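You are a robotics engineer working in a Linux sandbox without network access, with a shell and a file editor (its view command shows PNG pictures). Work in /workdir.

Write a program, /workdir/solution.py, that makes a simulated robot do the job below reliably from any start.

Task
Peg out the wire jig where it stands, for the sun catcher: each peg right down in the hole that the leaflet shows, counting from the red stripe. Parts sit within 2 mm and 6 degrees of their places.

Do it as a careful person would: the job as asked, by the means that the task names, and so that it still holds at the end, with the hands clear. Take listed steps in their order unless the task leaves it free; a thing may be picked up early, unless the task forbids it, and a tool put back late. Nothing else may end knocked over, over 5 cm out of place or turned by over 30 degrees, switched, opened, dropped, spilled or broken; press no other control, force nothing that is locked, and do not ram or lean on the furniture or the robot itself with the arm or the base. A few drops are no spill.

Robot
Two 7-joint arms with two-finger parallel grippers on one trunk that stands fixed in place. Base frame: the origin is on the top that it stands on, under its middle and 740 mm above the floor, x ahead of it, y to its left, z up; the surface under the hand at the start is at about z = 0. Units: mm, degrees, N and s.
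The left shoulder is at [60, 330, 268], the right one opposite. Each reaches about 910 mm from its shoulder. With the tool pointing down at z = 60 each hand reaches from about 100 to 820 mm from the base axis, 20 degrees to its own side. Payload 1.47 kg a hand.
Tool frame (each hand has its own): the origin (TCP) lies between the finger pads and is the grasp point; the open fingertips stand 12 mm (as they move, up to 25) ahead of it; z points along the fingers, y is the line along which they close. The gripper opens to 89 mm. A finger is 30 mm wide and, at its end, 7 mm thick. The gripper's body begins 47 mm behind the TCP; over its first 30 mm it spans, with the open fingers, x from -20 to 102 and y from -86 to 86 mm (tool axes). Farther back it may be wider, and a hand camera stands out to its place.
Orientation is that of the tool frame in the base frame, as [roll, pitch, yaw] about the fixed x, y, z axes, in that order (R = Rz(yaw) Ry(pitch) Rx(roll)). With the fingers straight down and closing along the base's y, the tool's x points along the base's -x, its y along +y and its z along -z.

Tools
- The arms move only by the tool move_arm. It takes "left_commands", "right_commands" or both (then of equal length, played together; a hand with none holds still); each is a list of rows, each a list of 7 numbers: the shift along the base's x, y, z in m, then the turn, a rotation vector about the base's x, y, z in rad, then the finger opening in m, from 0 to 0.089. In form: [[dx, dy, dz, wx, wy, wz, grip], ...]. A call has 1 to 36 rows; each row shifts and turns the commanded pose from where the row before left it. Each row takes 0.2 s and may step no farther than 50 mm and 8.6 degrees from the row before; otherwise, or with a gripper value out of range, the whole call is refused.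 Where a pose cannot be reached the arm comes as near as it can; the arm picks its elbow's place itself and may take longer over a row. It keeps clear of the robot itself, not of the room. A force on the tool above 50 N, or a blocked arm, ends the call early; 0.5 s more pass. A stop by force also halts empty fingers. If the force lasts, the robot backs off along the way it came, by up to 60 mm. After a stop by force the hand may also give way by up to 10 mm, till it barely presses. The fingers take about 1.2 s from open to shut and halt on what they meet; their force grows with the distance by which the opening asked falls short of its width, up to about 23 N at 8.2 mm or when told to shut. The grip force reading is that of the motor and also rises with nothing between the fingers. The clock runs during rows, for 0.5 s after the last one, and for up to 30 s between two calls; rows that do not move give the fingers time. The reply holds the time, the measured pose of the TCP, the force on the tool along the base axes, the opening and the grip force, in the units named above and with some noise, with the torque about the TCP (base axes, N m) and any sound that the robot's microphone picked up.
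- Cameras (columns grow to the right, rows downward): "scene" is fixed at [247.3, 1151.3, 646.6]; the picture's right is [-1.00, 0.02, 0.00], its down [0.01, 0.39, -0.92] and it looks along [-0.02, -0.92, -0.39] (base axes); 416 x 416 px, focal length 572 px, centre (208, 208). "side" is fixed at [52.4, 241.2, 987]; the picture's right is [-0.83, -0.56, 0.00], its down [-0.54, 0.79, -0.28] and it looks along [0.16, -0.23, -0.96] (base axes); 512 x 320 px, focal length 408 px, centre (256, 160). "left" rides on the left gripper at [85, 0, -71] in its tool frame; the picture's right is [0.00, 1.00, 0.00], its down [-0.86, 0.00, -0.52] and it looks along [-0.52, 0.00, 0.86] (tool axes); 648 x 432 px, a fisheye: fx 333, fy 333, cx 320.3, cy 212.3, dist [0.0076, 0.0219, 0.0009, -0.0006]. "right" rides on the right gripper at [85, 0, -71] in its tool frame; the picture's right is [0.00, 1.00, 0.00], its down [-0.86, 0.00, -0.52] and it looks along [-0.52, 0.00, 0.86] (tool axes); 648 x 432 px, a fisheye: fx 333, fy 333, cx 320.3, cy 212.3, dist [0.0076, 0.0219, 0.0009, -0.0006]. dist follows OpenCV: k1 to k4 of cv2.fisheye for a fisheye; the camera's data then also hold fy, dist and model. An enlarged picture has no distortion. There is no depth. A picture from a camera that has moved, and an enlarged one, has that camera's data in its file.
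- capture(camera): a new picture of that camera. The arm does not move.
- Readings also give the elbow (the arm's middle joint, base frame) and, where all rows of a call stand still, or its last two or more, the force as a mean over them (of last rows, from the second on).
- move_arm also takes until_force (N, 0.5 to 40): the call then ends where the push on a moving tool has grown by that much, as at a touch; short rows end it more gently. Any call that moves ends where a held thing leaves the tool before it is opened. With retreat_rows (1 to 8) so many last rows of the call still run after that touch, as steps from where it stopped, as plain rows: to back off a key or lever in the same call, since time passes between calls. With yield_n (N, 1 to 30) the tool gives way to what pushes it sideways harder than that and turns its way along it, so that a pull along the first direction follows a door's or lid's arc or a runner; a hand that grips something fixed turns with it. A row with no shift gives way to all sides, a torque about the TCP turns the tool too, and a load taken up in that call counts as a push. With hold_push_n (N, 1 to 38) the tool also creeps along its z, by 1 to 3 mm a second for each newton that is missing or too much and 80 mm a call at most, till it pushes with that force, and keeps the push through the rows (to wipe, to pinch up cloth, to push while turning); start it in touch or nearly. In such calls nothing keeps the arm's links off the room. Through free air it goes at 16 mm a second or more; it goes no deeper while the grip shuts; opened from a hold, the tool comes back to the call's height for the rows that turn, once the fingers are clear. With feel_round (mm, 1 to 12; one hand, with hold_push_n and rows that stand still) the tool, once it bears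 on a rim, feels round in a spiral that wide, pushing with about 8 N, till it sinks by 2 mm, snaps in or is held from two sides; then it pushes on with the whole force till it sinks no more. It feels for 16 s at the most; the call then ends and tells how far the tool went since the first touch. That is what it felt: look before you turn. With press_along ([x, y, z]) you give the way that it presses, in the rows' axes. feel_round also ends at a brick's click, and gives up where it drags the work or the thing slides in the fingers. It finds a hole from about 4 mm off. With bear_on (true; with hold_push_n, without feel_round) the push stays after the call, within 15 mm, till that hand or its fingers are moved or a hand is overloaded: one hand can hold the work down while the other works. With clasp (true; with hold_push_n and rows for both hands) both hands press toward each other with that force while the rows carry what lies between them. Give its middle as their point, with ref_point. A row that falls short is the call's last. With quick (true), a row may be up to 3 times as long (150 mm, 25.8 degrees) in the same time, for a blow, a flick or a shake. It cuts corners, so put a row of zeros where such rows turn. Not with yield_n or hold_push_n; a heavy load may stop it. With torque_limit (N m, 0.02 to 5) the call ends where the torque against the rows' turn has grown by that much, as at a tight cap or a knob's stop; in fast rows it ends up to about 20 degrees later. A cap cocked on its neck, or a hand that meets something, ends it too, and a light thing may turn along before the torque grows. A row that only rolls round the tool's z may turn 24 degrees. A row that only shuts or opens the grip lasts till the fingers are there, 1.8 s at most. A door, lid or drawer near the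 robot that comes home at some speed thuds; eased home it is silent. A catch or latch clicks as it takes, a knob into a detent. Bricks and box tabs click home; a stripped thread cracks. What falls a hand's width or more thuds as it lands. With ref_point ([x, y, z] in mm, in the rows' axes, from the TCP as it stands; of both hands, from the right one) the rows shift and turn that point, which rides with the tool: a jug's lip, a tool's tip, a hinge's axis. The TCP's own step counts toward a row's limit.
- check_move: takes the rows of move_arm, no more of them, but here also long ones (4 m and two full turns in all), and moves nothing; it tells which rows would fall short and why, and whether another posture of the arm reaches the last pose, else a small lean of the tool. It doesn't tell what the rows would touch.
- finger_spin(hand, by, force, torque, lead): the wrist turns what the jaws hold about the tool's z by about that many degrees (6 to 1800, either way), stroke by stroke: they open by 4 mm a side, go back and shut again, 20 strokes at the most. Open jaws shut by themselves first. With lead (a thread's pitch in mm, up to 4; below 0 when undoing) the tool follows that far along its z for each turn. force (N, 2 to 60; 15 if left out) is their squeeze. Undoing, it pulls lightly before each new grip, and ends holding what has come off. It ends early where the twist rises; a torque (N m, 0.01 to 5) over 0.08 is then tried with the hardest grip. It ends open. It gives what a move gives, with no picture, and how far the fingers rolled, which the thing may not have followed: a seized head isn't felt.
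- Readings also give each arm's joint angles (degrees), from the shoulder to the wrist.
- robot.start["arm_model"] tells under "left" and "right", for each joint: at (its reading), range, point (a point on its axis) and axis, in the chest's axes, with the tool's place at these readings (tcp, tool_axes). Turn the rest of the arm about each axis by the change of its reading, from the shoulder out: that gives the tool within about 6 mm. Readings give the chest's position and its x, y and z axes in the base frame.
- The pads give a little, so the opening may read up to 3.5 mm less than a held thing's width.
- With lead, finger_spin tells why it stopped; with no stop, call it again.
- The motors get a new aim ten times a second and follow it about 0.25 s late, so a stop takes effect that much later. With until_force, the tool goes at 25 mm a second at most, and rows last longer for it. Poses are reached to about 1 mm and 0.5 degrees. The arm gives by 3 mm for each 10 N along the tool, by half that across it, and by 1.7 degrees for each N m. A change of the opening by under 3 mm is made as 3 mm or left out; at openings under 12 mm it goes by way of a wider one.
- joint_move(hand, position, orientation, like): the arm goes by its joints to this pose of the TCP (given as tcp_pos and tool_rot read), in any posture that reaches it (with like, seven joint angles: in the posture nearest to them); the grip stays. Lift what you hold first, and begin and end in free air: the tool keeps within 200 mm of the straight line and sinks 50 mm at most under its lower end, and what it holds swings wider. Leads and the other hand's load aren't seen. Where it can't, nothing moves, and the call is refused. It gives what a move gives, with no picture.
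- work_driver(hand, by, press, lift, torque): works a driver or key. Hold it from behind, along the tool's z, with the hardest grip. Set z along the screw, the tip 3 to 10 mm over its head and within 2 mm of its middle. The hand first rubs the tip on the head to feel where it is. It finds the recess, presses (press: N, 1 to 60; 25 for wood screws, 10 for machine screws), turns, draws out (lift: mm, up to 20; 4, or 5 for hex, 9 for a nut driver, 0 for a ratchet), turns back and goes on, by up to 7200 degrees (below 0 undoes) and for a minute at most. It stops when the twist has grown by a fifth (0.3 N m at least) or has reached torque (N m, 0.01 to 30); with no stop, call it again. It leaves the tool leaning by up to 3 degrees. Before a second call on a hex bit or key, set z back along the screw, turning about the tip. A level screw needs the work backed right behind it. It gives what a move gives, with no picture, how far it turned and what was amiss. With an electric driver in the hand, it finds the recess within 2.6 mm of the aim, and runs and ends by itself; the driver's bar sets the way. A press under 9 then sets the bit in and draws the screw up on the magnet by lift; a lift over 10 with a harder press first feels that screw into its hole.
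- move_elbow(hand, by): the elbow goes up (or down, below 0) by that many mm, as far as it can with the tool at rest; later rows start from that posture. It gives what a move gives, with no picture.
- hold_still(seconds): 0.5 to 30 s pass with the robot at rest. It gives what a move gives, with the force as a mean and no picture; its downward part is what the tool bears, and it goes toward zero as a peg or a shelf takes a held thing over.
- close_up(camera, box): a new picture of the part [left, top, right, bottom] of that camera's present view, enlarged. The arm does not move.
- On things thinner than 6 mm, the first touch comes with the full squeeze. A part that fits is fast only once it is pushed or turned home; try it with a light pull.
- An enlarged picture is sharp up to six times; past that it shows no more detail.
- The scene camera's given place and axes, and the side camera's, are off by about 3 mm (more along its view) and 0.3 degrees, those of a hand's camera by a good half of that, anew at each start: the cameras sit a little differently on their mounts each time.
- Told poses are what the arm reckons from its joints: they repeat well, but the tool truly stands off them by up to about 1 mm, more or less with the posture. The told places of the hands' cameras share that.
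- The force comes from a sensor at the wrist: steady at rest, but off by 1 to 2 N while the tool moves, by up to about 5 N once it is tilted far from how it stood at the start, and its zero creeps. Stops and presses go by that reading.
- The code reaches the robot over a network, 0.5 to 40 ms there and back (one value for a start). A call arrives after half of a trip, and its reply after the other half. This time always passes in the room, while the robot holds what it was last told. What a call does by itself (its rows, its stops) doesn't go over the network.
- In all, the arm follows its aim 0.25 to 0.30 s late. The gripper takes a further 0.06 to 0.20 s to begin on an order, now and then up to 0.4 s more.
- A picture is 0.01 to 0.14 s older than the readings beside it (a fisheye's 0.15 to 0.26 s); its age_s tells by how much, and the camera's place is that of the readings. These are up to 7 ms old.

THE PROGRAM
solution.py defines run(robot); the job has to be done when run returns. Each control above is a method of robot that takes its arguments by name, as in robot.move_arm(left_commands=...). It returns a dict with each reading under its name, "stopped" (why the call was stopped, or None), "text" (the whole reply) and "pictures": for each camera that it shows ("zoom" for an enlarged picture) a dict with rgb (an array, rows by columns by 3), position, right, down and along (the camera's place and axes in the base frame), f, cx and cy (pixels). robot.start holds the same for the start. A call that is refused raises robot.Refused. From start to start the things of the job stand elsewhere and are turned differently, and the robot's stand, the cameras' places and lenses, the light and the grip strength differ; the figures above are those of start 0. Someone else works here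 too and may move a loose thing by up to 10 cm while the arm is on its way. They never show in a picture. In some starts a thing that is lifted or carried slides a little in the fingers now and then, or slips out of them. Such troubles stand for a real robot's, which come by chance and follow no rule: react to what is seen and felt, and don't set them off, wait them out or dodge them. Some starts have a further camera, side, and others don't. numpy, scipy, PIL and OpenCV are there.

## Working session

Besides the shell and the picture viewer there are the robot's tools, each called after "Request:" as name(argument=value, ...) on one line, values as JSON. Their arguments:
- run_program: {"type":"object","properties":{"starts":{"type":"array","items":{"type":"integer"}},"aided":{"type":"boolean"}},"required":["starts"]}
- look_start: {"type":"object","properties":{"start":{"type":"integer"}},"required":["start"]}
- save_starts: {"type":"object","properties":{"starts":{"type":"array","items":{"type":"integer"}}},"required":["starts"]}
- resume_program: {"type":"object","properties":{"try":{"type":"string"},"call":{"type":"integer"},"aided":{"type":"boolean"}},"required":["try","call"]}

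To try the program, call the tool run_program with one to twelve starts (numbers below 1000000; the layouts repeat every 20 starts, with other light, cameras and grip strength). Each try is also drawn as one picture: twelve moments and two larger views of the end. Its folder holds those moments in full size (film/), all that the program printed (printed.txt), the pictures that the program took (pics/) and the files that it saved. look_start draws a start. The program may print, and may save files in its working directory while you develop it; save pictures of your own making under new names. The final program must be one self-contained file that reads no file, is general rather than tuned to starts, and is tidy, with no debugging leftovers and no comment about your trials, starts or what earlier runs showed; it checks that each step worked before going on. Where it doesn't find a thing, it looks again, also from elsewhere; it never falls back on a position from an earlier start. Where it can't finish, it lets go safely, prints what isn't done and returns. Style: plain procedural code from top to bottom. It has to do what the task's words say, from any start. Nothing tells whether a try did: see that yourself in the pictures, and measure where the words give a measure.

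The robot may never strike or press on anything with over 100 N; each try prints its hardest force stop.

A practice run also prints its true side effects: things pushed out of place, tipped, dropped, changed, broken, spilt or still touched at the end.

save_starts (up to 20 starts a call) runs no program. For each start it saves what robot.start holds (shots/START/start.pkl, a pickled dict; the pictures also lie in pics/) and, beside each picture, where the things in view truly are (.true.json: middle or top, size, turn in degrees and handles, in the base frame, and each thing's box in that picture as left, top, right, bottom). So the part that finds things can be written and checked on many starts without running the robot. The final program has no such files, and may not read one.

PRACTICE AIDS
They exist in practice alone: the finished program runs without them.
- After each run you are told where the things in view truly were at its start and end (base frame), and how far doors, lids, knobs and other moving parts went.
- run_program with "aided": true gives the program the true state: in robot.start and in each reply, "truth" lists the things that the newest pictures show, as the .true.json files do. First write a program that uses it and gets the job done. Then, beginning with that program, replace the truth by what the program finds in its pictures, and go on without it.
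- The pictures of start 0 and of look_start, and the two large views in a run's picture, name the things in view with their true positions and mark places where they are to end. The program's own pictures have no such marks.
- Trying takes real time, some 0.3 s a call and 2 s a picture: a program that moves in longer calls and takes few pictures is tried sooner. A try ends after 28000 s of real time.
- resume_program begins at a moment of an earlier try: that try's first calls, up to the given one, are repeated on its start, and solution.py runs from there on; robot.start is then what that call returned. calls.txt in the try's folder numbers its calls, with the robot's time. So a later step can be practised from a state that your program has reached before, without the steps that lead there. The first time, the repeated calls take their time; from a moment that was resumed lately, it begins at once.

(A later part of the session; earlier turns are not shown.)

```bash
cd /workdir && cat src/80_handle* src/90_run*
```

```text
# ---------------------------------------------------------------- handling a peg

def free_length(peg):
    """How much of a held peg's head stands clear of the fingers for the other hand to take."""
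    if -160 < pitch_of(peg) < 65:
        return 0
    tip = fingertip(2 * RADIUS[peg['colour']])
    corners = np.array([[-15, 0, tip], [15, 0, tip], [-15, 0, tip - 30]])
    return np.min((corners - peg['centre']) @ peg['axis']) + HEAD / 2


def grasp_options(peg):
    """The ways to take a peg: cost, TCP and tool axes.

    Each is set out by the side on which the camera stands, how far the peg lies along the pads from their middle,
    and how far the fingertips reach past the middle of its head.
    """
    axis = peg['axis']
    if abs(axis[2]) > 0.9:
        sides = range(0, 360, 15 if abs(axis[2]) > 0.99 else 180)
        places = [(abs(along), side, along) for side in sides for along in (0, 7, -7)]
        depths = ((0, 5), (4, 1), (12, -3)) if axis[2] < 0 else ((0, -2),)
    else:
        places = [(0, 0, -17), (2, 0, -15), (4, 0, -13)]        # these leave the head free for the other hand
        places += [(40 + abs(along) / 3, side, along) for side in (0, 180) for along in (0, 7, -7, 12, -12, 16, -16)]
        if abs(axis[2]) < 0.2:                                  # by its ends, where it lies along a wall
            places += [(70 + abs(along), side, along) for side in (90, -90) for along in (0, 9, -9, 13, -13)]
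        depths = ((0, min(RADIUS[peg['colour']] - 2, 7)), (3, 3))
    options = []
    for (cost, side, along), (extra, depth), lean in itertools.product(places, depths, (0, -15)):
        axes = down(bearing(axis) + side, lean)
        offset = [along, PIN / 2 * axis @ -axes[:, 1], fingertip(pad_gap(peg, axes[:, 1])) - depth]
        options.append((cost + extra - lean, peg['centre'] - axes @ offset, axes))
    return options


def plan_grasps(peg):
    """The grasps that keep clear of all else, the best and untried ones first: hand, TCP, axes and opening."""
    low, tall = low_things(peg['centre'], peg), tall_things()
    grasps = []
    for (cost, position, axes), play_each_side in itertools.product(grasp_options(peg), (7, 4)):
        opening = pad_gap(peg, axes[:, 1]) + 2 * play_each_side
        above_bench = position[2] + 25 * axes[2, 2] - 15 * abs(axes[2, 0])
        gap = clearance(position, axes, opening, low)
        if above_bench > 1.2 and gap > 2 and clearance(position, axes, opening, tall) > 8:
            cost += 25 / min(gap, 10) + (7 - play_each_side)
            cost += 10 * sum(np.linalg.norm(position - place) < 5 and abs(axes[:, 1] @ across) > 0.9
                             for place, across in scene['tried'])
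            grasps += [(cost + wrist_turn(hand, position, axes) / 60 + 6 * (hand != scene['hand']),
                        hand, position, axes, opening) for hand in SIDE]
    grasps.sort(key=lambda grasp: grasp[0])
    return (grasp[1:] for grasp in grasps if all(posture(grasp[1], position, grasp[3]) is not None
                                                 for position in (grasp[2], backed_off(grasp[2], grasp[3]))))


def backed_off(position, axes):
    """The place at carrying height from which the tool comes along its z to a position."""
    return position + axes[:, 2] * (HOVER - position[2]) / axes[2, 2]


def feel_toward(robot, hand, position, force, step=4):
    """Moves a hand gently to a position or till it touches; returns how far short of it it stops."""
    way = unit(position - pose(hand)[0])
    play(robot, hand, rows_to(hand, position, step=step), until_force=force)
    return (position - pose(hand)[0]) @ way


def pick(robot, peg):
    """Takes up a peg that has been inspected."""
    refusals = dict.fromkeys(SIDE, 0)
    for hand, position, axes, opening in (grasp for grasp in plan_grasps(peg) if refusals[grasp[0]] < 12):
        try:
            take_turn(robot, hand)
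            travel_to_any(robot, hand, [(backed_off(position, axes), axes, position)])
            break
        except NoWay:
            refusals[hand] += 1
    else:
        raise Trouble(f'no hand gets to the {peg["colour"]} peg at {np.round(peg["centre"])}')
    scene['tried'].append((position, axes[:, 1]))
    set_grip(robot, hand, opening + 20)
    scene['loose'] = [other for other in scene['loose'] if other is not peg]
    seen = fit_head([look(robot, hand, peg['centre'], 35)], peg, SHIFTS[:2], (3, 2, 1, 1))
    if seen['fit'] < GOOD_FIT or np.linalg.norm(seen['centre'] - peg['centre']) > 3:
        raise Trouble(f'the {peg["colour"]} peg is no longer at {np.round(peg["centre"])}')
    position = position + seen['centre'] - peg['centre']
    set_grip(robot, hand, opening)
    glide(robot, hand, position - 35 * axes[:, 2], axes)
    if feel_toward(robot, hand, position, 6) > 2.5:
        raise Trouble(f'the fingers met something beside the {peg["colour"]} peg')
    held[hand] = in_tool(hand, seen)
    set_grip(robot, hand, 0)
    if not is_holding(hand):
        raise Trouble(f'the fingers missed the {peg["colour"]} peg')
    glide(robot, hand, pose(hand)[0] + 16 * UP, step=4)
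    glide(robot, hand, backed_off(pose(hand)[0], axes))
    check_hold(robot, hand)


def let_go(robot, hand):
    """Opens the fingers a little and draws them off the peg along the tool's z."""
    peg = held.pop(hand)
    set_grip(robot, hand, max(state[hand + '_gripper_width'], pad_gap(peg, Y)) + 7)
    position, axes = pose(hand)
    glide(robot, hand, position - 24 * axes[:, 2], step=6)


def meeting_pose(hand):
    """The pose in which a hand holds its peg level at the meeting place, the head toward the other hand."""
    pitch, side = pitch_of(held[hand]) % 360, SIDE[hand]
    axes = down(90 * side, 90 - pitch) if pitch < 135 else down(-90 * side, 270 - pitch)
    return MEETING - axes @ held[hand]['centre'], axes


def can_pass(hand):
    return free_length(held[hand]) > 8 and posture(hand, *meeting_pose(hand)) is not None


def hand_over(robot, giver):
    """Passes a peg to the other hand, which takes it by the top of its head."""
    taker, colour = OTHER[giver], held[giver]['colour']
    axes = frame(SIDE[giver] * Y, UP)
    travel(robot, giver, *meeting_pose(giver))
    unpark(robot, taker)
    set_grip(robot, taker, 2 * RADIUS[colour] + 16)
    travel(robot, taker, MEETING - 110 * axes[:, 2], axes)
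    check_hold(robot, giver, helper=taker)
    if not can_pass(giver):
        raise Trouble(f'too little of the {colour} peg stands out of the {giver} fingers')
    glide(robot, giver, *meeting_pose(giver))
    peg = in_base(giver, held[giver])
    depth = min(free_length(held[giver]) - 2, 16)
    position = peg['centre'] - (fingertip(2 * RADIUS[colour]) + HEAD / 2 - depth) * axes[:, 2]
    glide(robot, taker, position - 20 * axes[:, 2], axes)
    if feel_toward(robot, taker, position, 4, 3) > 2.5:
        raise Trouble(f'the {taker} fingers met something before the {colour} peg')
    held[taker] = in_tool(taker, peg)
    set_grip(robot, taker, 0)
    if not is_holding(taker):
        raise Trouble(f'the {taker} fingers missed the {colour} peg')
    del held[giver]
    set_grip(robot, giver, 2 * RADIUS[colour] + 16)
    glide(robot, taker, pose(taker)[0] - 30 * axes[:, 2], step=6)
    glide(robot, taker, pose(taker)[0] - 60 * axes[:, 2])
    take_turn(robot, taker)


def put_down(robot, hand):
    """Lays a held peg on a free part of the bench, where there is room to take it anew."""
    pitch = pitch_of(held[hand])
    lean = np.clip(min((upright - pitch for upright in (-180, -90, 0, 90, 180)), key=abs), -15, 15)
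    tall, options = tall_things(), []
    for x, y in itertools.product(range(160, 460, 25), range(-350, 351, 35)):
        spot = np.array([x, scene['board'][1] + y, 0])
        others = [np.linalg.norm((other['centre'] - spot)[:2]) for other in scene['loose']]
        room = np.linalg.norm((tall - spot)[:, :2], axis=1).min()
        if ground(spot, 50) == 0 and could_be_loose(spot) and min(others, default=99) > 65 and room > 90:
            stretch = abs(np.linalg.norm((spot - shoulder(hand))[:2]) - 450)
            cost = stretch + np.linalg.norm(spot - pose(hand)[0]) / 2 - 3 * min(room, 140)
            options += [(cost, spot, down(bearing(wrist_at(hand, spot, roll)[:, 0]), lean)) for roll in (-60, 60)]
    options.sort(key=lambda option: option[0])
    poses = ((at_height(spot, HOVER), axes, at_height(spot, 20)) for _, spot, axes in options
             if all(reachable(hand, at_height(spot, z), axes, 40) for z in (HOVER, 30)))
    travel_to_any(robot, hand, list(itertools.islice(poses, 12)))
    glide(robot, hand, at_height(pose(hand)[0], 70))
    feel_toward(robot, hand, at_height(pose(hand)[0], 20), 3, 2)
    glide(robot, hand, pose(hand)[0] + 0.7 * UP)
    scene['loose'].append(in_base(hand, held[hand]))
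    let_go(robot, hand)
    glide(robot, hand, at_height(pose(hand)[0], HOVER))


def seated_peg(colour, hole):
    """A peg as it is to stand in a hole (row and column from the middle one)."""
    return dict(colour=colour, centre=jig_point(PITCH * np.array(hole)) + HEAD / 2 * UP, axis=-UP, hole=hole)


def seating_pose(hand, hole, azimuth):
    """The pose in which a hand's peg stands in a hole, as far down as the fingers can take it."""
    peg = held[hand]
    axes = down(azimuth, -pitch_of(peg))
    position = seated_peg(peg['colour'], hole)['centre'] - axes @ peg['centre']
    lowest = position[2] + fingertip(2 * RADIUS[peg['colour']]) * axes[2, 2] - 15 * abs(axes[2, 0])
    return position + np.clip(scene['jig'][3] + 2 - lowest, 0, PIN / 3) * UP, axes


def points_down(peg):
    """Whether a peg is held so that it can be stood in a hole."""
    return peg['axis'][2] > 0.5 and -20 < pitch_of(peg) < 30 and abs(peg['centre'][0]) < 14


def follow_jig(view):
    """Takes the jig's pose from a view, if enough of its holes show there."""
    jig = track_jig(view, scene['jig'])
    if jig is not None:
        scene['jig'] = jig
        scene['seated'] = [seated_peg(peg['colour'], peg['hole']) for peg in scene['seated']]
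    return jig is not None


def bring_over(robot, hand, hole):
    """Carries the held peg over its hole, with the fingers turned to where they have room; returns their azimuth."""
    colour = held[hand]['colour']
    low, options = low_things(seated_peg(colour, hole)['centre']), []
    for azimuth in range(0, 360, 15):
        position, axes = seating_pose(hand, hole, azimuth)
        gap = clearance(position, axes, 2 * RADIUS[colour] + 8, low)
        if gap > 1.5 and all(reachable(hand, place, axes, 40) for place in (position, position + 50 * UP)):
            options.append((60 / min(gap, 10) + wrist_turn(hand, position, axes) / 60, azimuth, position, axes))
    options.sort(key=lambda option: option[0])
    poses = [(position + 50 * UP, axes, position) for *_, position, axes in options]
    return options[travel_to_any(robot, hand, poses)][1]


def lower_into(robot, hand, hole, azimuth):
    """Lowers the held peg's pin into a hole. It only pushes straight down, for the jig slides easily."""
    colour, nudge = held[hand]['colour'], np.zeros(3)
    for _ in range(7):
        if not points_down(held[hand]):
            raise Trouble(f'the {colour} peg has turned in the fingers')
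        position, axes = seating_pose(hand, hole, azimuth)
        position += nudge
        glide(robot, hand, at_height(position, pose(hand)[0][2]), axes, 8)
        if feel_toward(robot, hand, position + (PIN + 5) * UP, 4) > 3:
            raise Trouble(f'something stands in the way of the {colour} peg')
        glide(robot, hand, position + (PIN + 4) * UP, axes, 4)
        calm = np.array(note(robot.hold_still(seconds=0.5))[hand + '_force'])
        short = feel_toward(robot, hand, position - 3 * UP, 6, 1.5) - 3
        if short > PIN / 6 and is_holding(hand):
            play(robot, hand, still_rows(hand, 8), hold_push_n=9)
        if pose(hand)[0][2] < position[2] + PIN / 2:
            return
        push = at_height(state[hand + '_force'] - calm, 0)
        pin_tip = in_base(hand, held[hand])['centre'][2] - HEAD / 2 - PIN
        glide(robot, hand, pose(hand)[0] + 6 * UP, step=3)
        if np.linalg.norm(push) > 2.5:      # on the countersink, which pushes toward the hole's middle
            nudge += 0.7 * unit(push)
        else:                               # on the flat, which tells how far the pin stands out
            held[hand]['centre'] += (scene['jig'][3] - 0.5 - pin_tip) * UP @ axes
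            check_hold(robot, hand, X)
            follow_jig(look(robot, hand))
    raise Trouble(f'the {colour} peg does not go into its hole')


def is_seated(seen, peg):
    """Whether a peg that has been seen stands as another is to."""
    return (seen['colour'] == peg['colour'] and seen['fit'] > GOOD_FIT and angle_between(seen['axis'], -UP) < 6
            and np.linalg.norm(seen['centre'] - peg['centre']) < 2)


def insert(robot, hand, hole):
    """Sets the held peg right down into a hole and lets go of it."""
    colour = held[hand]['colour']
    azimuth = bring_over(robot, hand, hole)
    if not follow_jig(look(robot, hand)):
        raise Trouble('the jig is not where it stood')
    follow_jig(check_hold(robot, hand))
    lower_into(robot, hand, hole, azimuth)
    let_go(robot, hand)
    glide(robot, hand, at_height(pose(hand)[0], HOVER))
    peg = seated_peg(colour, hole)
    if not is_seated(fit_head([look(robot, hand, peg['centre'], 35)], peg, SHIFTS[:2], (2, 1.5, 1, 1)), peg):
        raise Trouble(f'the {colour} peg is not seen in its hole')
    scene['seated'].append(peg)

# ---------------------------------------------------------------- the job

def get_ready(robot):
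    """Finds the jig, the leaflet and the pegs, and measures both cameras; returns what the leaflet asks for."""
    for hand in SIDE:
        glide(robot, hand, at_height(pose(hand)[0], 310))
    take_turn(robot, 'right')
    locate_jig(robot, 'right')
    scene['board'] = scene['jig']
    persist(robot, survey)
    plan = persist(robot, read_leaflet)
    calibrate(robot, 'right')
    scene['board'] = scene['jig']
    take_turn(robot, 'left')
    calibrate(robot, 'left')
    return sorted(plan, key=lambda wanted: list(RADIUS).index(wanted[0]))


def persist(robot, step):
    """Does a step that only looks; where it fails, looks over the bench and does it again."""
    for _ in range(2):
        try:
            return step(robot)
        except Trouble as trouble:
            print(f'Looking again: {trouble}.')
            if step is not survey:
                survey(robot)
    return step(robot)


def next_peg(robot, colour, hole):
    """The loose peg to take for a hole: any that is on the jig, else the handiest of the hole's colour."""
    if not any(peg['colour'] == colour for peg in scene['loose']):
        survey(robot)
    pegs = [peg for peg in scene['loose'] if ground(peg['centre'], 3) == JIG_TOP]
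    if pegs:
        return min(pegs, key=lambda peg: np.linalg.norm(peg['centre'] - seated_peg(colour, hole)['centre']))
    pegs = [peg for peg in scene['loose'] if peg['colour'] == colour]
    if not pegs:
        raise Trouble(f'no loose {colour} peg is in sight')
    return min(pegs, key=lambda peg: abs(np.linalg.norm((peg['centre'] - shoulder(scene['hand']))[:2]) - 430))


def make_room(robot, peg):
    """Lays aside the nearest of the pegs that hem another in."""
    others = [(np.linalg.norm(other['centre'] - peg['centre']), other) for other in scene['loose'] + scene['seated']]
    for distance, other in sorted(others, key=lambda option: option[0]):
        if 0 < distance < 55 and any(plan_grasps(other)):
            scene['seated'] = [seated for seated in scene['seated'] if seated is not other]
            pick(robot, inspect(robot, other))
            put_down(robot, scene['hand'])
            return
    raise Trouble(f'there is no room to take the {peg["colour"]} peg at {np.round(peg["centre"])}')


def fill_hole(robot, colour, hole):
    """Takes a peg, turns it pin down if need be, and sets it into a hole."""
    for _ in range(14):
        hand = scene['hand']
        if hand not in held:
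            peg = inspect(robot, next_peg(robot, colour, hole))
            in_place = [wanted for wanted in open_holes() if is_seated(peg, seated_peg(wanted[0], wanted[1:]))]
            if in_place:
                scene['loose'] = [other for other in scene['loose'] if other is not peg]
                scene['seated'].append(seated_peg(peg['colour'], in_place[0][1:]))
                return
            if any(plan_grasps(peg)):
                pick(robot, peg)
            else:
                make_room(robot, peg)
        elif held[hand]['colour'] == colour and points_down(held[hand]):
            insert(robot, hand, hole)
            return
        elif held[hand]['colour'] == colour and can_pass(hand):
            hand_over(robot, hand)
        else:
            put_down(robot, hand)
    raise Trouble(f'no {colour} peg could be taken pin down')


def free_hands(robot):
    """Draws both hands back from whatever they were at, and lays down what they hold."""
    for hand in SIDE:
        if not is_holding(hand) or all(map(is_holding, SIDE)) and hand != scene['hand']:
            if held.pop(hand, None):
                set_grip(robot, hand, state[hand + '_gripper_width'] + 10)
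    for hand in sorted(SIDE, key=lambda hand: hand == scene['hand']):
        position, axes = pose(hand)
        if position[2] < HOVER - 5:
            glide(robot, hand, at_height(position, HOVER), step=8)
        elif np.linalg.norm(position - MEETING) < 60 and hand != scene['hand']:
            glide(robot, hand, position - 70 * axes[:, 2], step=8)
    take_turn(robot, next(iter(held), scene['hand']))
    if held:
        put_down(robot, scene['hand'])


def review(robot):
    """Looks at the jig from two sides and keeps as seated only the pegs that stand right down in their holes."""
    hand = scene['hand']
    set_grip(robot, hand, WIDE)
    for attempt in range(2):
        rolls = sorted((-130, -50, 30, 110), key=lambda roll: abs(roll - joints(hand)[6]))
        sides = (bearing(wrist_at(hand, over_jig(170), roll)[:, 0]) for roll in rolls)
        views = (look_from(robot, hand, over_jig(170), side, over_jig(JIG_TOP), 85) for side in sides)
        views = list(itertools.islice((view for view in views if view is not None), 2))
        if len(views) == 2 and all(map(follow_jig, views)):
            break
        locate_jig(robot, hand)
    else:
        raise Trouble('the jig could not be checked')
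    pegs = [seated_peg(colour, (row, column)) for colour, row, column in scene['plan']]
    scene['seated'] = [peg for peg in pegs if is_seated(fit_head(views, peg, SHIFTS, (2, 1.5, 1, 1)), peg)]


def open_holes():
    done = [(peg['colour'], *peg['hole']) for peg in scene['seated']]
    return [wanted for wanted in scene['plan'] if wanted not in done]


def peg_out(robot):
    """Fills the holes in the leaflet's order; after any trouble it takes stock and goes on."""
    failures = dict.fromkeys(scene['plan'], 0)
    for _ in range(60):
        to_do = [wanted for wanted in open_holes() if failures[wanted] < 6]
        try:
            if to_do:
                fill_hole(robot, to_do[0][0], to_do[0][1:])
                continue
            before = open_holes()
            review(robot)
            if open_holes() == before:
                return
            for wanted in open_holes():
                failures[wanted] += 2
        except Trouble as trouble:
            print(f'Taking stock: {trouble}.')
            if to_do:
                failures[to_do[0]] += 1
            free_hands(robot)
            review(robot)
        survey(robot)


def run(robot):
    note(robot.start)
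    held.clear()
    scene.clear()
    scene.update(loose=[], seated=[], tried=[], surveys=0, hand='right')
    for hand in SIDE:
        grips[hand], mounts[hand] = WIDE, np.zeros(6)
        lenses[hand] = lens_of(hand, robot.start['pictures'][hand])
    try:
        scene['plan'] = get_ready(robot)
        peg_out(robot)
    except (Trouble, robot.Refused) as trouble:
        print(f'Stopping: {trouble}.')
    try:
        free_hands(robot)
        for hand in SIDE:
            park(robot, hand)
    except (Trouble, robot.Refused) as trouble:
        print(f'The hands could not be put away: {trouble}.')
    if 'plan' not in scene:
        print('Not done: no peg has been set.')
    elif open_holes():
        for colour, row, column in open_holes():
            print(f'Not done: the {colour} peg for row {row + 4} from the stripe, hole {4 - column} from the left.')
    else:
        print('Done: every peg stands in its hole.')
```

```bash
cd /workdir && cat src/20_jig* src/30_leaflet* src/50_model*
```

```text
# ---------------------------------------------------------------- the jig

def dark_dots(view, origin, plane, half, radius, contrast):
    """The middles of the round dark spots on a plane (two axes, as rows), in the plane's own axes."""
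    grey = log_colours(view, 0.6).mean(axis=2)
    step = radius / 4
    spots = grid(np.arange(-half[0], half[0], step), np.arange(-half[1], half[1], step))
    flat = ndimage.gaussian_filter(sample(grey, project(view, origin + spots @ plane)), 1.2)
    around = [np.roll(flat, np.rint(7 * heading(a)[:2]).astype(int), (0, 1)) for a in np.arange(22.5, 360, 45)]
    depth = np.min(around, axis=0) - flat
    peaks = spots[(depth > contrast) & (depth == ndimage.maximum_filter(depth, 9))]
    ways = np.array([heading(a)[:2] for a in np.arange(7.5, 360, 15)])
    radii = radius * np.linspace(0.4, 1.6, 25)
    dots = []
    for dot in peaks:
        for _ in range(2):
            spokes = sample(np.exp(grey), project(view, origin + (dot + ways[:, None] * radii[:, None]) @ plane))
            rise = np.maximum(np.diff(spokes, axis=1), 0) ** 3 + 1e-9
            rim = rise @ (radii[1:] + radii[:-1]) / 2 / rise.sum(axis=1)
            shift = 2 * rim @ ways / len(ways)
            dot = dot + shift
        if np.std(rim - ways @ shift) < 0.1 * radius:
            dots.append(dot)
    return np.reshape(dots, (-1, 2))


def lattices(dots, pitches):
    """Each 7 by 7 lattice among dots, the fullest first: its nodes' count, its middle and its two steps."""
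    found = []
    tree = cKDTree(dots)
    for seed in dots if len(dots) > 20 else []:
        way = dots[tree.query(seed, 2)[1][1]] - seed
        if not pitches[0] < np.linalg.norm(way) < pitches[1]:
            continue
        layout = np.array([seed, way, [-way[1], way[0]]])
        for reach in (1.5, 2.5, 4.5, 6.5):
            exact = (dots - layout[0]) @ np.linalg.pinv(layout[1:])
            nodes = np.rint(exact)
            on = (np.abs(exact - nodes).max(axis=1) < 0.15) & (np.abs(nodes).max(axis=1) < reach)
            layout = np.linalg.lstsq(np.column_stack([np.ones(on.sum()), nodes[on]]), dots[on], rcond=None)[0]
        counts = [np.sum(np.abs(nodes[on] - middle).max(axis=1) <= 3) for middle in NODES]
        found.append((max(counts), layout[0] + NODES[np.argmax(counts)] @ layout[1:], layout[1:]))
    return sorted(found, key=lambda lattice: -lattice[0])


def count_from_stripe(view, middle, steps):
    """A lattice's two steps in space, turned so that the first leads away from its red stripe; or None."""
    colours = log_colours(view, 0.6)
    redness = colours[..., 0] - colours[..., 1:].max(axis=2)
    turned = [np.linalg.matrix_power(np.array([[0, 1], [-1, 0]]), k) @ steps for k in range(4)]
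    stripe = grid([-3.75], np.linspace(-2.8, 2.8, 15))
    scores = [np.median(sample(redness, project(view, middle + stripe @ way))) for way in turned]
    return turned[np.argmax(scores)] if max(scores) > 0.25 else None


def jig_point(offsets, jig=None):
    """Points of the jig's top from their offsets: away from the stripe and to the left."""
    x, y, yaw, top = scene['jig'] if jig is None else jig
    return np.array([x, y, top]) + offsets @ np.array([heading(yaw), heading(yaw + 90)])


def offsets_on(thing, point):
    """How far a point lies ahead and to the left of the middle of the jig or the board."""
    x, y, yaw, _ = scene[thing]
    return np.array([heading(yaw), heading(yaw + 90)]) @ (point - [x, y, 0])


def ground(point, margin=0):
    """The height of the bench, board, rail or jig under a point or within a margin of it."""
    return max([0.0] + [top for thing, middle, depth, width, top in BLOCKS
                        if np.all(np.abs(offsets_on(thing, point) - [0, middle]) < [depth + margin, width + margin])])


def search_jig(view):
    """The jig's pose (x, y, yaw, top), if its holes and its stripe show in this view."""
    origin, plane = at_height(view['position'], JIG_TOP), np.array([X, Y])
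    for count, middle, steps in lattices(dark_dots(view, origin, plane, (320, 320), HOLE_RADIUS, 0.3), (17, 21)):
        middle, steps = origin + middle @ plane, steps @ plane
        if count >= 30 and np.abs(np.linalg.svd(steps)[1] - PITCH).max() < 0.6:
            steps = count_from_stripe(view, middle, steps)
            if steps is not None:
                return np.array([middle[0], middle[1], bearing(steps[0]), JIG_TOP])
    return None


def holes_in(view, jig):
    """The holes that show near where this pose of the jig puts them: their offsets and their pixels.

    There are none if a row of holes shows beyond the last one, for the pose is then off by a whole row.
    """
    origin, plane = jig_point(np.zeros(2), jig), np.array([heading(jig[2]), heading(jig[2] + 90)])
    dots = dark_dots(view, origin, plane, (92, 92), HOLE_RADIUS, 0.25)
    offsets = np.rint(dots / PITCH) * PITCH
    near, inside = np.linalg.norm(dots - offsets, axis=1) < 6, np.abs(offsets).max(axis=1) < 3.5 * PITCH
    near &= inside & (np.sum(near & ~inside) < 3)
    return offsets[near], project(view, origin + dots[near] @ plane)


def hole_errors(view, holes, jig, mount=None):
    """How far off the holes are seen, in about mm."""
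    points = jig_point(holes[0], jig)
    scale = np.linalg.norm(points - view['position'], axis=1, keepdims=True) / view['f']
    return ((project(view, points, mount) - holes[1]) * scale).ravel()


def fit_mount(views):
    """The camera's mount error and the jig's pose that explain a hand's views of the jig best; or None."""
    sights = [(view, jig) for view, jig in zip(views, map(search_jig, views)) if jig is not None]
    holes = [(view, holes_in(view, jig)) for view, jig in sights]
    if sum(len(found[0]) >= 20 for _, found in holes) < 3:
        return None

    def errors(p):
        seen = [hole_errors(view, found, np.append(p[6:], JIG_TOP), p[:6]) for view, found in holes]
        return np.concatenate([*seen, 0.1 * p[:3], 0.6 * p[3:6]])

    best = least_squares(errors, np.append(np.zeros(6), sights[0][1][:3]), loss='soft_l1', f_scale=0.3)
    return (best.x[:6], np.append(best.x[6:], JIG_TOP)) if np.median(np.abs(best.fun)) < 0.4 else None


def track_jig(view, jig):
    """The jig's pose, measured anew near the given one; None if too few holes show there."""
    holes = holes_in(view, jig)
    if len(holes[0]) < 10:
        return None
    fit = least_squares(lambda p: hole_errors(view, holes, p), jig, loss='soft_l1', f_scale=0.3)
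    return fit.x if np.median(np.abs(fit.fun)) < 0.3 and abs(fit.x[3] - JIG_TOP) < 4 else None


# ---------------------------------------------------------------- the leaflet

def search_leaflet(views):
    """The middle of the leaflet's foot, where wood gives way to paper, and the way it leans; or None."""
    start = at_height(scene['jig'], 0)
    best = (0.3, None, None)
    colours = [log_colours(view, 0.8) for view in views]
    for yaw in np.arange(-24, 24.1, 1.5):
        spots = start + grid(np.arange(104, 330, 2.0), np.arange(-480, 481, 8.0)) @ [heading(yaw), heading(yaw + 90)]
        steps = []
        for view, colour in zip(views, colours):
            seen = sample(colour, project(view, spots))
            wood = seen[..., 0] - seen[..., 2]
            lit = np.minimum(seen[:-4, :, 1], seen[4:, :, 1]) > 4.3
            steps.append(np.clip((wood[:-4] - wood[4:]) / 0.15, 0, 1) * lit)
        score = ndimage.uniform_filter(np.max(steps, axis=0) - 0.15, (3, int(LEAFLET_WIDTH / 8)), mode='constant')
        row, column = np.unravel_index(score.argmax(), score.shape)
        if score.max() > best[0]:
            best = (score.max(), spots[row, column], yaw)
    return None if best[1] is None else dict(foot=best[1], yaw=best[2])


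def leaflet_axes():
    """Up the leaflet's face, and leftward along it."""
    yaw, lean = scene['leaflet']['yaw'], np.radians(LEAN)
    return np.array([np.sin(lean) * heading(yaw) + np.cos(lean) * UP, heading(yaw + 90)])


def plan_panel():
    """The middle of the leaflet's last panel, the one that shows the jig from above."""
    return scene['leaflet']['foot'] + np.array([0.22 * LEAFLET_HEIGHT, -LEAFLET_WIDTH / 3]) @ leaflet_axes()


def read_panel(view):
    """The pegs that the panel shows, as a sorted list of (colour, row, column) from its middle hole; or None."""
    origin, plane = plan_panel(), leaflet_axes()
    for count, middle, steps in lattices(dark_dots(view, origin, plane, (85, 95), 2.7, 0.2), (11, 18)):
        longer, shorter = np.linalg.svd(steps)[1]
        if count < 30 or shorter < 0.9 * longer or np.linalg.norm(middle) > 50:
            continue
        middle = origin + middle @ plane
        steps = count_from_stripe(view, middle, steps @ plane)
        if steps is None:
            continue
        discs = NODES[:, None] + grid(*2 * [np.linspace(-0.25, 0.25, 7)]).reshape(-1, 2)
        pixels = project(view, middle + discs @ steps)
        shares = np.array([sample(tint(view, colour), pixels).mean(axis=1) for colour in RADIUS])
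        pegs = [(list(RADIUS)[shares[:, k].argmax()], int(row), int(column))
                for k, (row, column) in enumerate(NODES) if shares[:, k].max() > 0.25]
        if count + len(pegs) >= len(NODES):
            return sorted(pegs)
    return None


# ---------------------------------------------------------------- the arm and the room it needs

def pose(hand):
    """The TCP's place and the tool's axes, as columns."""
    axes = Rotation.from_euler('xyz', state[hand + '_tool_rot'], degrees=True).as_matrix()
    return np.array(state[hand + '_tcp_pos'], float), axes


def joints(hand):
    return np.array(state[hand + '_joint angles'], float)


def down(azimuth, lean=0):
    """The tool's axes with the fingers down and the camera on this side; a lean above 0 raises the camera."""
    return frame(-UP, heading(azimuth)) @ turn(np.radians(lean) * Y)


def chain(hand, angles):
    """For these joint angles: the TCP, the tool's axes, and a point and the axis of each joint."""
    model = state['arm_model'][hand]
    axes, origin = np.array(state['chest axes']).T, np.array(state['chest position'], float)
    pivots, hinges = [], []
    for zero, point, hinge, angle in zip(model['at'], model['point'], model['axis'], angles):
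        pivots.append(origin + axes @ point)
        hinges.append(unit(axes @ hinge))
        axes = turn(hinges[-1] * np.radians(angle - zero)) @ axes
        origin = pivots[-1] - axes @ point
    return origin + axes @ model['tcp'], axes @ np.transpose(model['tool_axes']), np.array(pivots), np.array(hinges)


def shoulder(hand):
    return at_height(state['arm_model'][hand]['point'][0], state['chest position'][2])


def solve(hand, position, axes, seed):
    """The joint angles for a pose, found from a seed whose third angle they keep; or None."""
    angles, free = np.array(seed, float), [0, 1, 3, 4, 5, 6]
    for _ in range(40):
        tcp, tool, pivots, hinges = chain(hand, angles)
        error = np.append(position - tcp, 200 * rotvec(axes @ tool.T))
        if np.linalg.norm(error) < 0.3:
            return angles
        slopes = np.hstack([np.cross(hinges, tcp - pivots), 200 * hinges])[free].T
        step = np.degrees(np.linalg.solve(slopes.T @ slopes + 25 * np.eye(6), slopes.T @ error))
        angles[free] += step * min(1, 20 / np.abs(step).max())
    return None


def posture(hand, position, axes, twist=0):
    """Joint angles for a pose, clear of their limits, the upper arm twisted by this much; or None."""
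    side = SIDE[hand]
    swing = -side * bearing(position - 200 * axes[:, 2] - shoulder(hand))
    seed = [swing - twist, 0, twist, 140, 0, 40, swing + side * bearing(axes[:, 0])]
    angles = solve(hand, position, axes, seed if axes[2, 2] < -0.5 else [swing, -20, 0, 165, 90, 90, -150])
    if angles is None:
        return None
    angles[6] = (angles[6] + 180) % 360 - 180
    low, high = np.transpose(state['arm_model'][hand]['range'])
    elbow = chain(hand, angles)[2][3]
    return angles if np.all((angles > low + 7) & (angles < high - 7)) and elbow[1] > elbow_limit() else None


def elbow_limit():
    """How far to the right an elbow may go: the bench ends at a wall there."""
    return scene['jig'][1] - 495 if 'jig' in scene else shoulder('right')[1] - 100


def fingertip(width):
    """How far the fingertips stand ahead of the TCP at an opening."""
    return np.sqrt(55 ** 2 - (width / 2 - 9) ** 2) - 30


def clearance(position, axes, width, points):
    """How far a hand that comes along its z to this pose keeps from some points; a gap ahead counts double."""
    half, tip = width / 2, fingertip(width)
    boxes = [(-15, 15, half + 7, tip), (-10, 10, half + 15, tip - 9), (-16, 16, half + 20, tip - 34),
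             (-16, 16, half + 35, tip - 46), (-20, 20, min(half + 52, 86), tip - 57),
             (-20, 104, 25, -47), (-45, 45, 50, -77)]       # pads, links, camera and wrist: x from, to, y, front
    x, y, z = ((points - position) @ axes).T
    gaps = [np.maximum(np.maximum(least - x, x - most), 0) ** 2 + np.maximum(np.abs(y) - side, 0) ** 2
            + 4 * np.maximum(z - front, 0) ** 2 for least, most, side, front in boxes]
    return np.sqrt(np.min(gaps, initial=1e6))


def tall_things():
    """Points on the leaflet, on the trunk and its clamp, and on the arms' columns."""
    posts = [(np.zeros(3), 50, 300), (58 * X, 32, 85)] + [(shoulder(hand), 55, 330) for hand in SIDE]
    points = [cylinder(at_height(foot, top / 2), UP, radius, top, int(top / 15)) for foot, radius, top in posts]
    if 'leaflet' in scene:
        face = grid(np.linspace(0, LEAFLET_HEIGHT, 31), np.linspace(-0.53, 0.53, 45) * LEAFLET_WIDTH)
        points.append(scene['leaflet']['foot'] + face.reshape(-1, 2) @ leaflet_axes())
    return np.concatenate(points)


def low_things(near, but=None):
    """Points on the board, the jig, the rails and the pegs around a place, but for one peg."""
    points = []
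    for thing, middle, depth, width, top in BLOCKS:
        offsets = grid(np.linspace(-depth, depth, depth), middle + np.linspace(-width, width, width))
        points.append(jig_point(offsets.reshape(-1, 2), [*scene[thing][:3], top]))
    for peg in scene['loose'] + scene['seated']:
        if peg is not but:
            points.append(cylinder(peg['centre'], peg['axis'], RADIUS[peg['colour']], HEAD, 12))
            points.append(cylinder(peg['centre'] + peg['axis'] * (HEAD + PIN) / 2, peg['axis'], PIN_RADIUS, PIN, 7))
    points = np.concatenate(points)
    return points[np.linalg.norm((points - near)[:, :2], axis=1) < 70]


def reachable(hand, position, axes, width, margin=12):
    return clearance(position, axes, width, tall_things()) > margin and posture(hand, position, axes) is not None


def hops(hand, start, end, depth=3):
    """Postures from one to another, so close that turning the joints evenly keeps the TCP on a straight line."""
    straight = (chain(hand, start)[0] + chain(hand, end)[0]) / 2
    curved, axes = chain(hand, (start + end) / 2)[:2]
    middle = solve(hand, straight, axes, (start + end) / 2) if depth else None
    if middle is None or np.linalg.norm(curved - straight) < 12 or middle[3] > 176:
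        return [end]
    return hops(hand, start, middle, depth - 1) + hops(hand, middle, end, depth - 1)


def way_is_free(hand, postures):
    """Whether the hand keeps off the tall things and the elbow off the wall, or at least gets no nearer to them."""
    things, width = tall_things(), state[hand + '_gripper_width']
    least_gap = min(8, clearance(*chain(hand, postures[0])[:2], width, things) - 1e-3)
    rightmost = min(elbow_limit(), chain(hand, postures[0])[2][3, 1]) - 15
    for start, end in zip(postures, postures[1:]):
        for share in np.linspace(0, 1, 2 + int(np.abs(end - start).max() / 6))[1:]:
            tcp, axes, pivots, _ = chain(hand, start + share * (end - start))
            if clearance(tcp, axes, width, things) <= max(least_gap, 0) or pivots[3, 1] < rightmost:
                return False
    return True
```

```bash
cd /workdir && cat src/40_pegs* dev/x_log.py dev/x_drop.py dev/ed.py
```

```text
# ---------------------------------------------------------------- seeing pegs

def tint(view, colour):
    """For each pixel, from 0 to 1: whether it has a peg's colour rather than wood's, the mat's or steel's."""
    if colour not in view:
        red, green, blue = np.moveaxis(log_colours(view, 0.6 if 'dist' in view else 1.2), 2, 0)
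        warm, yellow = red - green, green - blue
        margin = {'blue': np.minimum(-yellow - 0.09, blue - red - 0.2),
                  'red': warm - 0.28 - 0.6 * np.maximum(yellow, 0),
                  'gold': np.minimum(yellow - np.maximum(0.48, 0.3 + 1.15 * warm), warm + 0.12)}[colour]
        view[colour] = np.clip(0.5 + margin / 0.2, 0, 1)
    return view[colour]


def patches(view, colour):
    """The convex hulls, in pixels, of a colour's patches."""
    size = 3 if 'dist' in view else 7
    mask = cv2.morphologyEx((tint(view, colour) > 0.5).astype(np.uint8), cv2.MORPH_CLOSE, np.ones((3, 3)))
    cv2.fillPoly(mask, cv2.findContours(mask, cv2.RETR_EXTERNAL, cv2.CHAIN_APPROX_SIMPLE)[0], 1)
    mask = cv2.morphologyEx(mask, cv2.MORPH_OPEN, np.ones((size, size)))
    return [cv2.convexHull(c) for c in cv2.findContours(mask, cv2.RETR_EXTERNAL, cv2.CHAIN_APPROX_SIMPLE)[0]]


def sightings(view, colour):
    """The sight lines to the patches that are of about a peg's size and could lie on the bench."""
    lines = []
    for hull in patches(view, colour):
        moments = cv2.moments(hull)
        if moments['m00'] < 8 or not in_picture(view, hull[:, 0]).all():
            continue
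        origin, way = sight_line(view, np.array([moments['m10'], moments['m01']]) / moments['m00'])
        if way[2] < -0.35:
            scale = (25 - origin[2]) / way[2] / view['f']
            fullness = moments['m00'] * scale ** 2 / (2 * RADIUS[colour] * HEAD)
            if 0.15 < fullness < 2.6 and 2 * cv2.minEnclosingCircle(hull)[1] * scale < 55:
                lines.append((origin, way))
    return lines


def crossing(lines):
    """The point nearest to several sight lines, and the most by which one misses it."""
    across = [np.eye(3) - np.outer(way, way) for _, way in lines]
    point = np.linalg.solve(sum(across) + 1e-9 * np.eye(3), sum(a @ o for a, (o, _) in zip(across, lines)))
    return point, max(np.linalg.norm(a @ (point - o)) for a, (o, _) in zip(across, lines))


def spot_heads(views, colour):
    """The places on the bench where at least two views agree on a head, the best attested first."""
    lines = [(k, line) for k, view in enumerate(views) for line in sightings(view, colour)]
    groups = []
    for (i, a), (j, b) in itertools.combinations(lines, 2):
        point, miss = crossing([a, b])
        if i != j and miss < 4 and -4 < point[2] < HIGHEST and angle_between(a[1], b[1]) > 6:
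            group = [n for n, (_, (o, way)) in enumerate(lines) if np.linalg.norm(np.cross(point - o, way)) < 5]
            groups.append((-len(group), miss, group))
    heads, used = [], set()
    for _, _, group in sorted(groups):
        group = [n for n in group if n not in used]
        if len({lines[n][0] for n in group}) >= 2:
            used.update(group)
            point = crossing([lines[n][1] for n in group])[0]
            if -4 < point[2] < HIGHEST and all(np.linalg.norm(point - head) > 11 for head in heads):
                heads.append(point)
    return heads


def cylinder(centre, axis, radius, length, rings=None):
    """Points around a cylinder: on its chamfered ends or, with rings, evenly along it."""
    ends = [(radius - 0.6, length / 2), (radius, length / 2 - 0.6)]
    levels = [(r, s * z) for r, z in ends for s in (-1, 1)]
    if rings:
        levels = [(radius, z) for z in np.linspace(-length / 2, length / 2, rings)]
    angles = np.radians(np.arange(0, 360, 12))
    local = [np.column_stack([r * np.cos(angles), r * np.sin(angles), np.full(len(angles), z)]) for r, z in levels]
    return centre + np.concatenate(local) @ frame(axis, np.roll(np.abs(axis), 1) * [1, -2, 3]).T


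def outline(view, points, count=56):
    """Evenly spread points on the outline of a convex body, and the step in pixels of 1 mm outward."""
    pixels = project(view, points)
    hull = cv2.convexHull(pixels.astype(np.float32), clockwise=False, returnPoints=False)[:, 0]
    hull = np.append(hull, hull[0])
    sides = np.diff(pixels[hull], axis=0)
    run = np.append(0, np.cumsum(np.linalg.norm(sides, axis=1)))
    stations = (np.arange(count) + 0.5) * run[-1] / count
    side = np.searchsorted(run, stations) - 1
    share = ((stations - run[side]) / (run[side + 1] - run[side]))[:, None]
    on = points[hull[side]] * (1 - share) + points[hull[side + 1]] * share
    depth = (on - view['position']) @ view['along']
    return on, unit(sides[side] @ [[0, -1], [1, 0]]) * view['f'] / depth[:, None]


def edges_near(view, colour, points, outward, reach, sharpness, fading):
    """For the points of a line: how many mm outward of each an edge is seen, and how clearly (0 to 1).

    An edge counts by any sharp change and by the fading of a peg's colour, in the shares given.
    """
    offsets = np.linspace(-reach - 0.5, reach + 0.5, int(20 * reach) + 11)
    pixels = project(view, points)[:, None] + outward[:, None] * offsets[:, None]
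    change, tinge = (10 * ndimage.gaussian_filter1d(sample(image, pixels), 2, axis=1, order=1, mode='nearest')
                     for image in (log_colours(view, 1.2), tint(view, colour)))
    strength = sharpness * np.minimum(2 * np.linalg.norm(change, axis=2), 3) + fading * np.maximum(-tinge, 0)
    if not fading:
        strength = ndimage.gaussian_filter(strength, (1, 3), mode='nearest')
    best = np.arange(len(points)), np.argmax(strength * np.exp(-0.5 * (offsets / reach) ** 2), axis=1)
    return points, outward, offsets[best[1]], np.clip(strength[best] - 0.2, 0, 1) * in_picture(view, pixels[best], 6)


def outline_edges(view, peg, reach):
    """The edges along a head's outline; from afar only its colour can be trusted."""
    points, outward = outline(view, cylinder(peg['centre'], peg['axis'], RADIUS[peg['colour']], HEAD))
    return edges_near(view, peg['colour'], points, outward, reach, *((1, 0.5) if reach <= 2 else (0, 1)))


def rim_edges(view, peg, reach):
    """The edges along the rim that parts the end of a head from its side."""
    toward = view['position'] - peg['centre']
    axes = frame(peg['axis'] * np.copysign(1, toward @ peg['axis']), toward)
    ring = [(RADIUS[peg['colour']] - 0.3) * heading(a) + (HEAD / 2 - 0.3) * UP for a in range(-64, 65, 8)]
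    points = peg['centre'] + ring @ axes.T
    outward = unit(np.gradient(project(view, points), axis=0) @ [[0, -1], [1, 0]])
    return edges_near(view, peg['colour'], points, outward * view['f'] / abs(toward @ view['along']), reach, 1, 0)


def rated(views, peg):
    """The peg with its 'fit' (0 to 1) by outline and colour, and a 'score' that also weighs its rim."""
    def agreement(edges):
        return np.mean([clear * (np.abs(offsets) <= 0.6) for *_, offsets, clear in (edges(v, peg, 1.2) for v in views)])

    inside = cylinder(peg['centre'], peg['axis'], 0.6 * RADIUS[peg['colour']], HEAD, 7)[None]
    coloured = np.mean([sample(tint(view, peg['colour']), project(view, inside)) for view in views])
    fit = agreement(outline_edges) * min(1, coloured / 0.4)
    return dict(peg, fit=fit, score=fit + 0.5 * agreement(rim_edges))


def fit_head(views, peg, freedoms, reaches=(8, 8, 6, 4, 3, 2, 1.5, 1, 1)):
    """The peg, moved till its head lies on the edges seen, and rated.

    Each freedom is a shift and a turn, six numbers, of the size that is to be expected. Two more unknowns
    for each view allow for a shiny head that shows its colour on less than its whole width.
    """
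    freedoms = np.array(freedoms, float)
    count = len(freedoms) + 2 * len(views)
    for reach in reaches:
        rows, wanted = [0.5 * np.eye(count)], [np.zeros(count)]
        for (k, view), edges in itertools.product(enumerate(views), (outline_edges, rim_edges)[:1 + (reach <= 4)]):
            on, outward, offsets, clear = edges(view, peg, reach)
            moved = on + 0.01 * (freedoms[:, None, :3] + np.cross(freedoms[:, None, 3:], on - peg['centre']))
            slopes = 100 * ((project(view, moved) - project(view, on)) * outward).sum(2) / (outward ** 2).sum(1)
            slack = np.zeros((len(views), 2, len(on)))
            if edges is outline_edges:
                slack[k, 0], slack[k, 1] = 0.3, 0.6 * (np.abs((on - peg['centre']) @ peg['axis']) < HEAD / 2 - 1)
            weight = np.sqrt(clear / (1 + (2.5 * offsets / reach) ** 2)) * (1 if edges is outline_edges else 0.6)
            rows.append((np.vstack([slopes, *slack]) * weight).T)
            wanted.append(offsets * weight)
        move = np.linalg.lstsq(np.concatenate(rows), np.concatenate(wanted), rcond=None)[0][:len(freedoms)] @ freedoms
        peg = dict(peg, centre=peg['centre'] + move[:3], axis=turn(move[3:]) @ peg['axis'])
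    return rated(views, peg)


def pin_contrast(view, peg, end):
    """How clearly a pin shows at one end (1 or -1, along the axis) of a head."""
    tip = peg['centre'] + end * peg['axis'] * (HEAD / 2 + PIN - 3)
    on, outward = outline(view, cylinder(tip, peg['axis'], PIN_RADIUS, 6))
    outer = end * (on - tip) @ peg['axis'] > -2
    pixels, outward = project(view, on[outer]), outward[outer]
    profiles = sample(log_colours(view, 1.5), pixels[:, None] + outward[:, None] * np.linspace(-1.5, 1.2, 10)[:, None])
    return np.quantile(np.linalg.norm(np.ptp(profiles, axis=1), axis=1), 0.25)


def fit_loose_peg(views, colour, near):
    """The peg of this colour that enlarged views show at about this place, or None."""
    guesses = [dict(colour=colour, centre=near, axis=axis) for axis in (-UP, *map(heading, range(0, 180, 30)))]
    peg = max((fit_head(views, guess, SHIFTS + TILTS) for guess in guesses), key=lambda seen: seen['score'])
    if peg['fit'] < GOOD_FIT:
        return None
    if peg['axis'][2] > 0:
        peg['axis'] = -peg['axis']
    if angle_between(peg['axis'], -UP) < 7:
        peg = fit_head(views, dict(peg, axis=-UP), SHIFTS, (1.5, 1, 1))
    elif angle_between(peg['axis'], -UP) > 83:
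        peg = fit_head(views, dict(peg, axis=heading(bearing(peg['axis']))), SHIFTS + TILTS[2:], (1.5, 1, 1))
    below, above = (np.mean([pin_contrast(view, peg, end) for view in views]) for end in (1, -1))
    if peg['axis'][2] > -0.8:
        pin_up = above > below
    else:
        on_its_head = peg['centre'][2] - HEAD / 2 - ground(peg['centre'], 2) < PIN / 2
        pin_up = on_its_head and (above > 0.5 or peg['centre'][2] < HEAD / 2 + PIN / 2)
    return dict(peg, axis=-peg['axis'] if pin_up else peg['axis'])

import pickle, time as _time
np.set_printoptions(precision=1,suppress=True,linewidth=220)
_LOG=open('log.txt','w');_V=[];_depth=[0];_last={}
def _log(*a): print('%6.1f'%state.get('t',0),'  '*_depth[0],*a,file=_LOG,flush=True)
def _fmt(v):
    if isinstance(v,dict) and 'centre' in v: return '%s c%s a%s f%.2f'%(v['colour'],v['centre'],np.round(v['axis']*100).astype(int),v.get('fit',0))
    if isinstance(v,dict) or hasattr(v,'move_arm'): return ''
    if isinstance(v,np.ndarray) and v.ndim==2: return 'az%.0f/z%s'%(bearing(v[:,0]),np.round(v[:,2]*100).astype(int))
    if isinstance(v,(float,np.floating)): return '%.2f'%v
    return str(v)
def _wrap(name,after=None,enter=True):
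    f=globals()[name]
    def g(*a,**k):
        if enter: _log(name,*[_fmt(v) for v in a])
        _depth[0]+=1
        try: r=f(*a,**k)
        except Trouble as e: _log('!!',name,e);raise
        finally: _depth[0]-=1
        if after: _log(' ->',name,after(r,*a))
        return r
    globals()[name]=g
def _true(colour,near,A=np.eye(3)):
    T=[t for t in state.get('truth',[]) if colour+' peg' in t['name']]
    if not T: return ''
    t=min(T,key=lambda t:np.linalg.norm(np.array(t['centre'])-near));return 'true d%s tilt %s'%((np.array(t['centre'])-near)@A,t['tilt'])
def _mid(p): return p['centre']+6*p['axis']
_look=look
def look(robot,hand,target=None,half=None):
    v=_look(robot,hand,target,half)
    _V.append(dict(pic={k:(cv2.imencode('.jpg',x[:,:,::-1],[1,97,cv2.IMWRITE_JPEG_SAMPLING_FACTOR,0x111111])[1] if k=='rgb' else x) for k,x in v.items() if isinstance(k,str)},t=state['t'],half=half,target=target,pose=pose(hand),held=dict(held),mounts=dict(mounts),scene=dict(scene),truth=state.get('truth')))
    for t in state.get('truth') or []:
        if 'peg' not in t['name']:
            c=np.array(t['centre']);o=_last.setdefault(t['name'],c)
            if np.linalg.norm(c-o)>1.5: _log('MOVED',t['name'],o,c,t['yaw']);_last[t['name']]=c
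    return v
_play=play
def play(robot,hand,rows,**o):
    r=_play(robot,hand,rows,**o)
    if (r and 'changed by as much' not in r) or 'hold_push_n' in o: _log('play',hand,o,pose(hand)[0],state[hand+'_force'],'w',state[hand+'_gripper_width'],'|',r)
    return r
_wrap('locate_jig',lambda r,*a:scene['jig'],False);_wrap('calibrate',lambda r,rb,h:(h,mounts[h],scene['jig']),False)
_wrap('survey',lambda r,*a:(scene['leaflet'],[p['colour'][0]+str(p['centre'].round()) for p in scene['loose']]),False)
_wrap('read_leaflet',lambda r,*a:len(r),False)
_wrap('inspect',lambda r,*a:_fmt(r)+' '+_true(r['colour'],_mid(r)),False);_wrap('pick',lambda r,*a:(scene['hand'],_fmt(pose(scene['hand'])[1])),False)
_wrap('check_hold',lambda r,rb,h,*o:'#%d %s c%s pitch %.1f fit %.2f w %.1f free %.1f %s'%(len(_V)-1,h,held[h]['centre'],pitch_of(held[h]),held[h]['fit'],state[h+'_gripper_width'],free_length(held[h]),_true(held[h]['colour'],_mid(in_base(h,held[h])),pose(h)[1])),False)
_wrap('follow_jig',lambda r,*a:(r,scene['jig']),False)
for _n in ('hand_over','put_down','insert','fill_hole','free_hands'): _wrap(_n)
_wrap('review',lambda r,*a:len(scene['seated']),False);_wrap('travel',None,False)
_seat=seating_pose
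_ft=feel_toward
def feel_toward(robot,hand,position,force,step=4):
    r=_ft(robot,hand,position,force,step);_log('   short by %.1f'%r,'F',state[hand+'_force'],bool(state['stopped']));return r
_run=run
def run(robot):
    t0=_time.process_time()
    try: _run(robot)
    finally: pickle.dump(_V,open('views.pkl','wb'));_log('cpu %.0f'%(_time.process_time()-t0))
_ins=insert;_drops=[0];_rng=[None]
def insert(robot,hand,hole):
    if _rng[0] is None: _rng[0]=np.random.default_rng(int(abs(scene['jig'][0]*1000)))
    rng=_rng[0]
    if _drops[0]<6 and rng.random()<0.2+0.07*len(scene['seated']):
        _drops[0]+=1
        p=at_height(jig_point(np.array([rng.uniform(-60,50),rng.uniform(-125,125)])),HOVER);v=heading(rng.uniform(0,360))*rng.uniform(2,9)
        travel(robot,hand,p-4*v,down(bearing(wrist_at(hand,p,joints(hand)[6])[:,0])))
        grips[hand]=state[hand+'_gripper_width']+14
        play(robot,hand,[[*map(float,v/1000),0,0,0,grips[hand]/1000]]*6)
        _log('DROP',held[hand]['colour'],p)
        raise Trouble('test drop')
    return _ins(robot,hand,hole)
_wrap('make_room')
def sub(f,a,b,end=None):
    import glob
    f=glob.glob('/workdir/src/'+f+'*')[0];s=open(f).read()
    if end is None:
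        assert s.count(a)==1,(f,a,s.count(a));s=s.replace(a,b)
    else:
        assert s.count(a)==1,(f,a,s.count(a))
        i=s.index(a);j=len(s) if end=='' else s.index(end,i+1);s=s[:i]+b+s[j:]
    open(f,'w').write(s)
```

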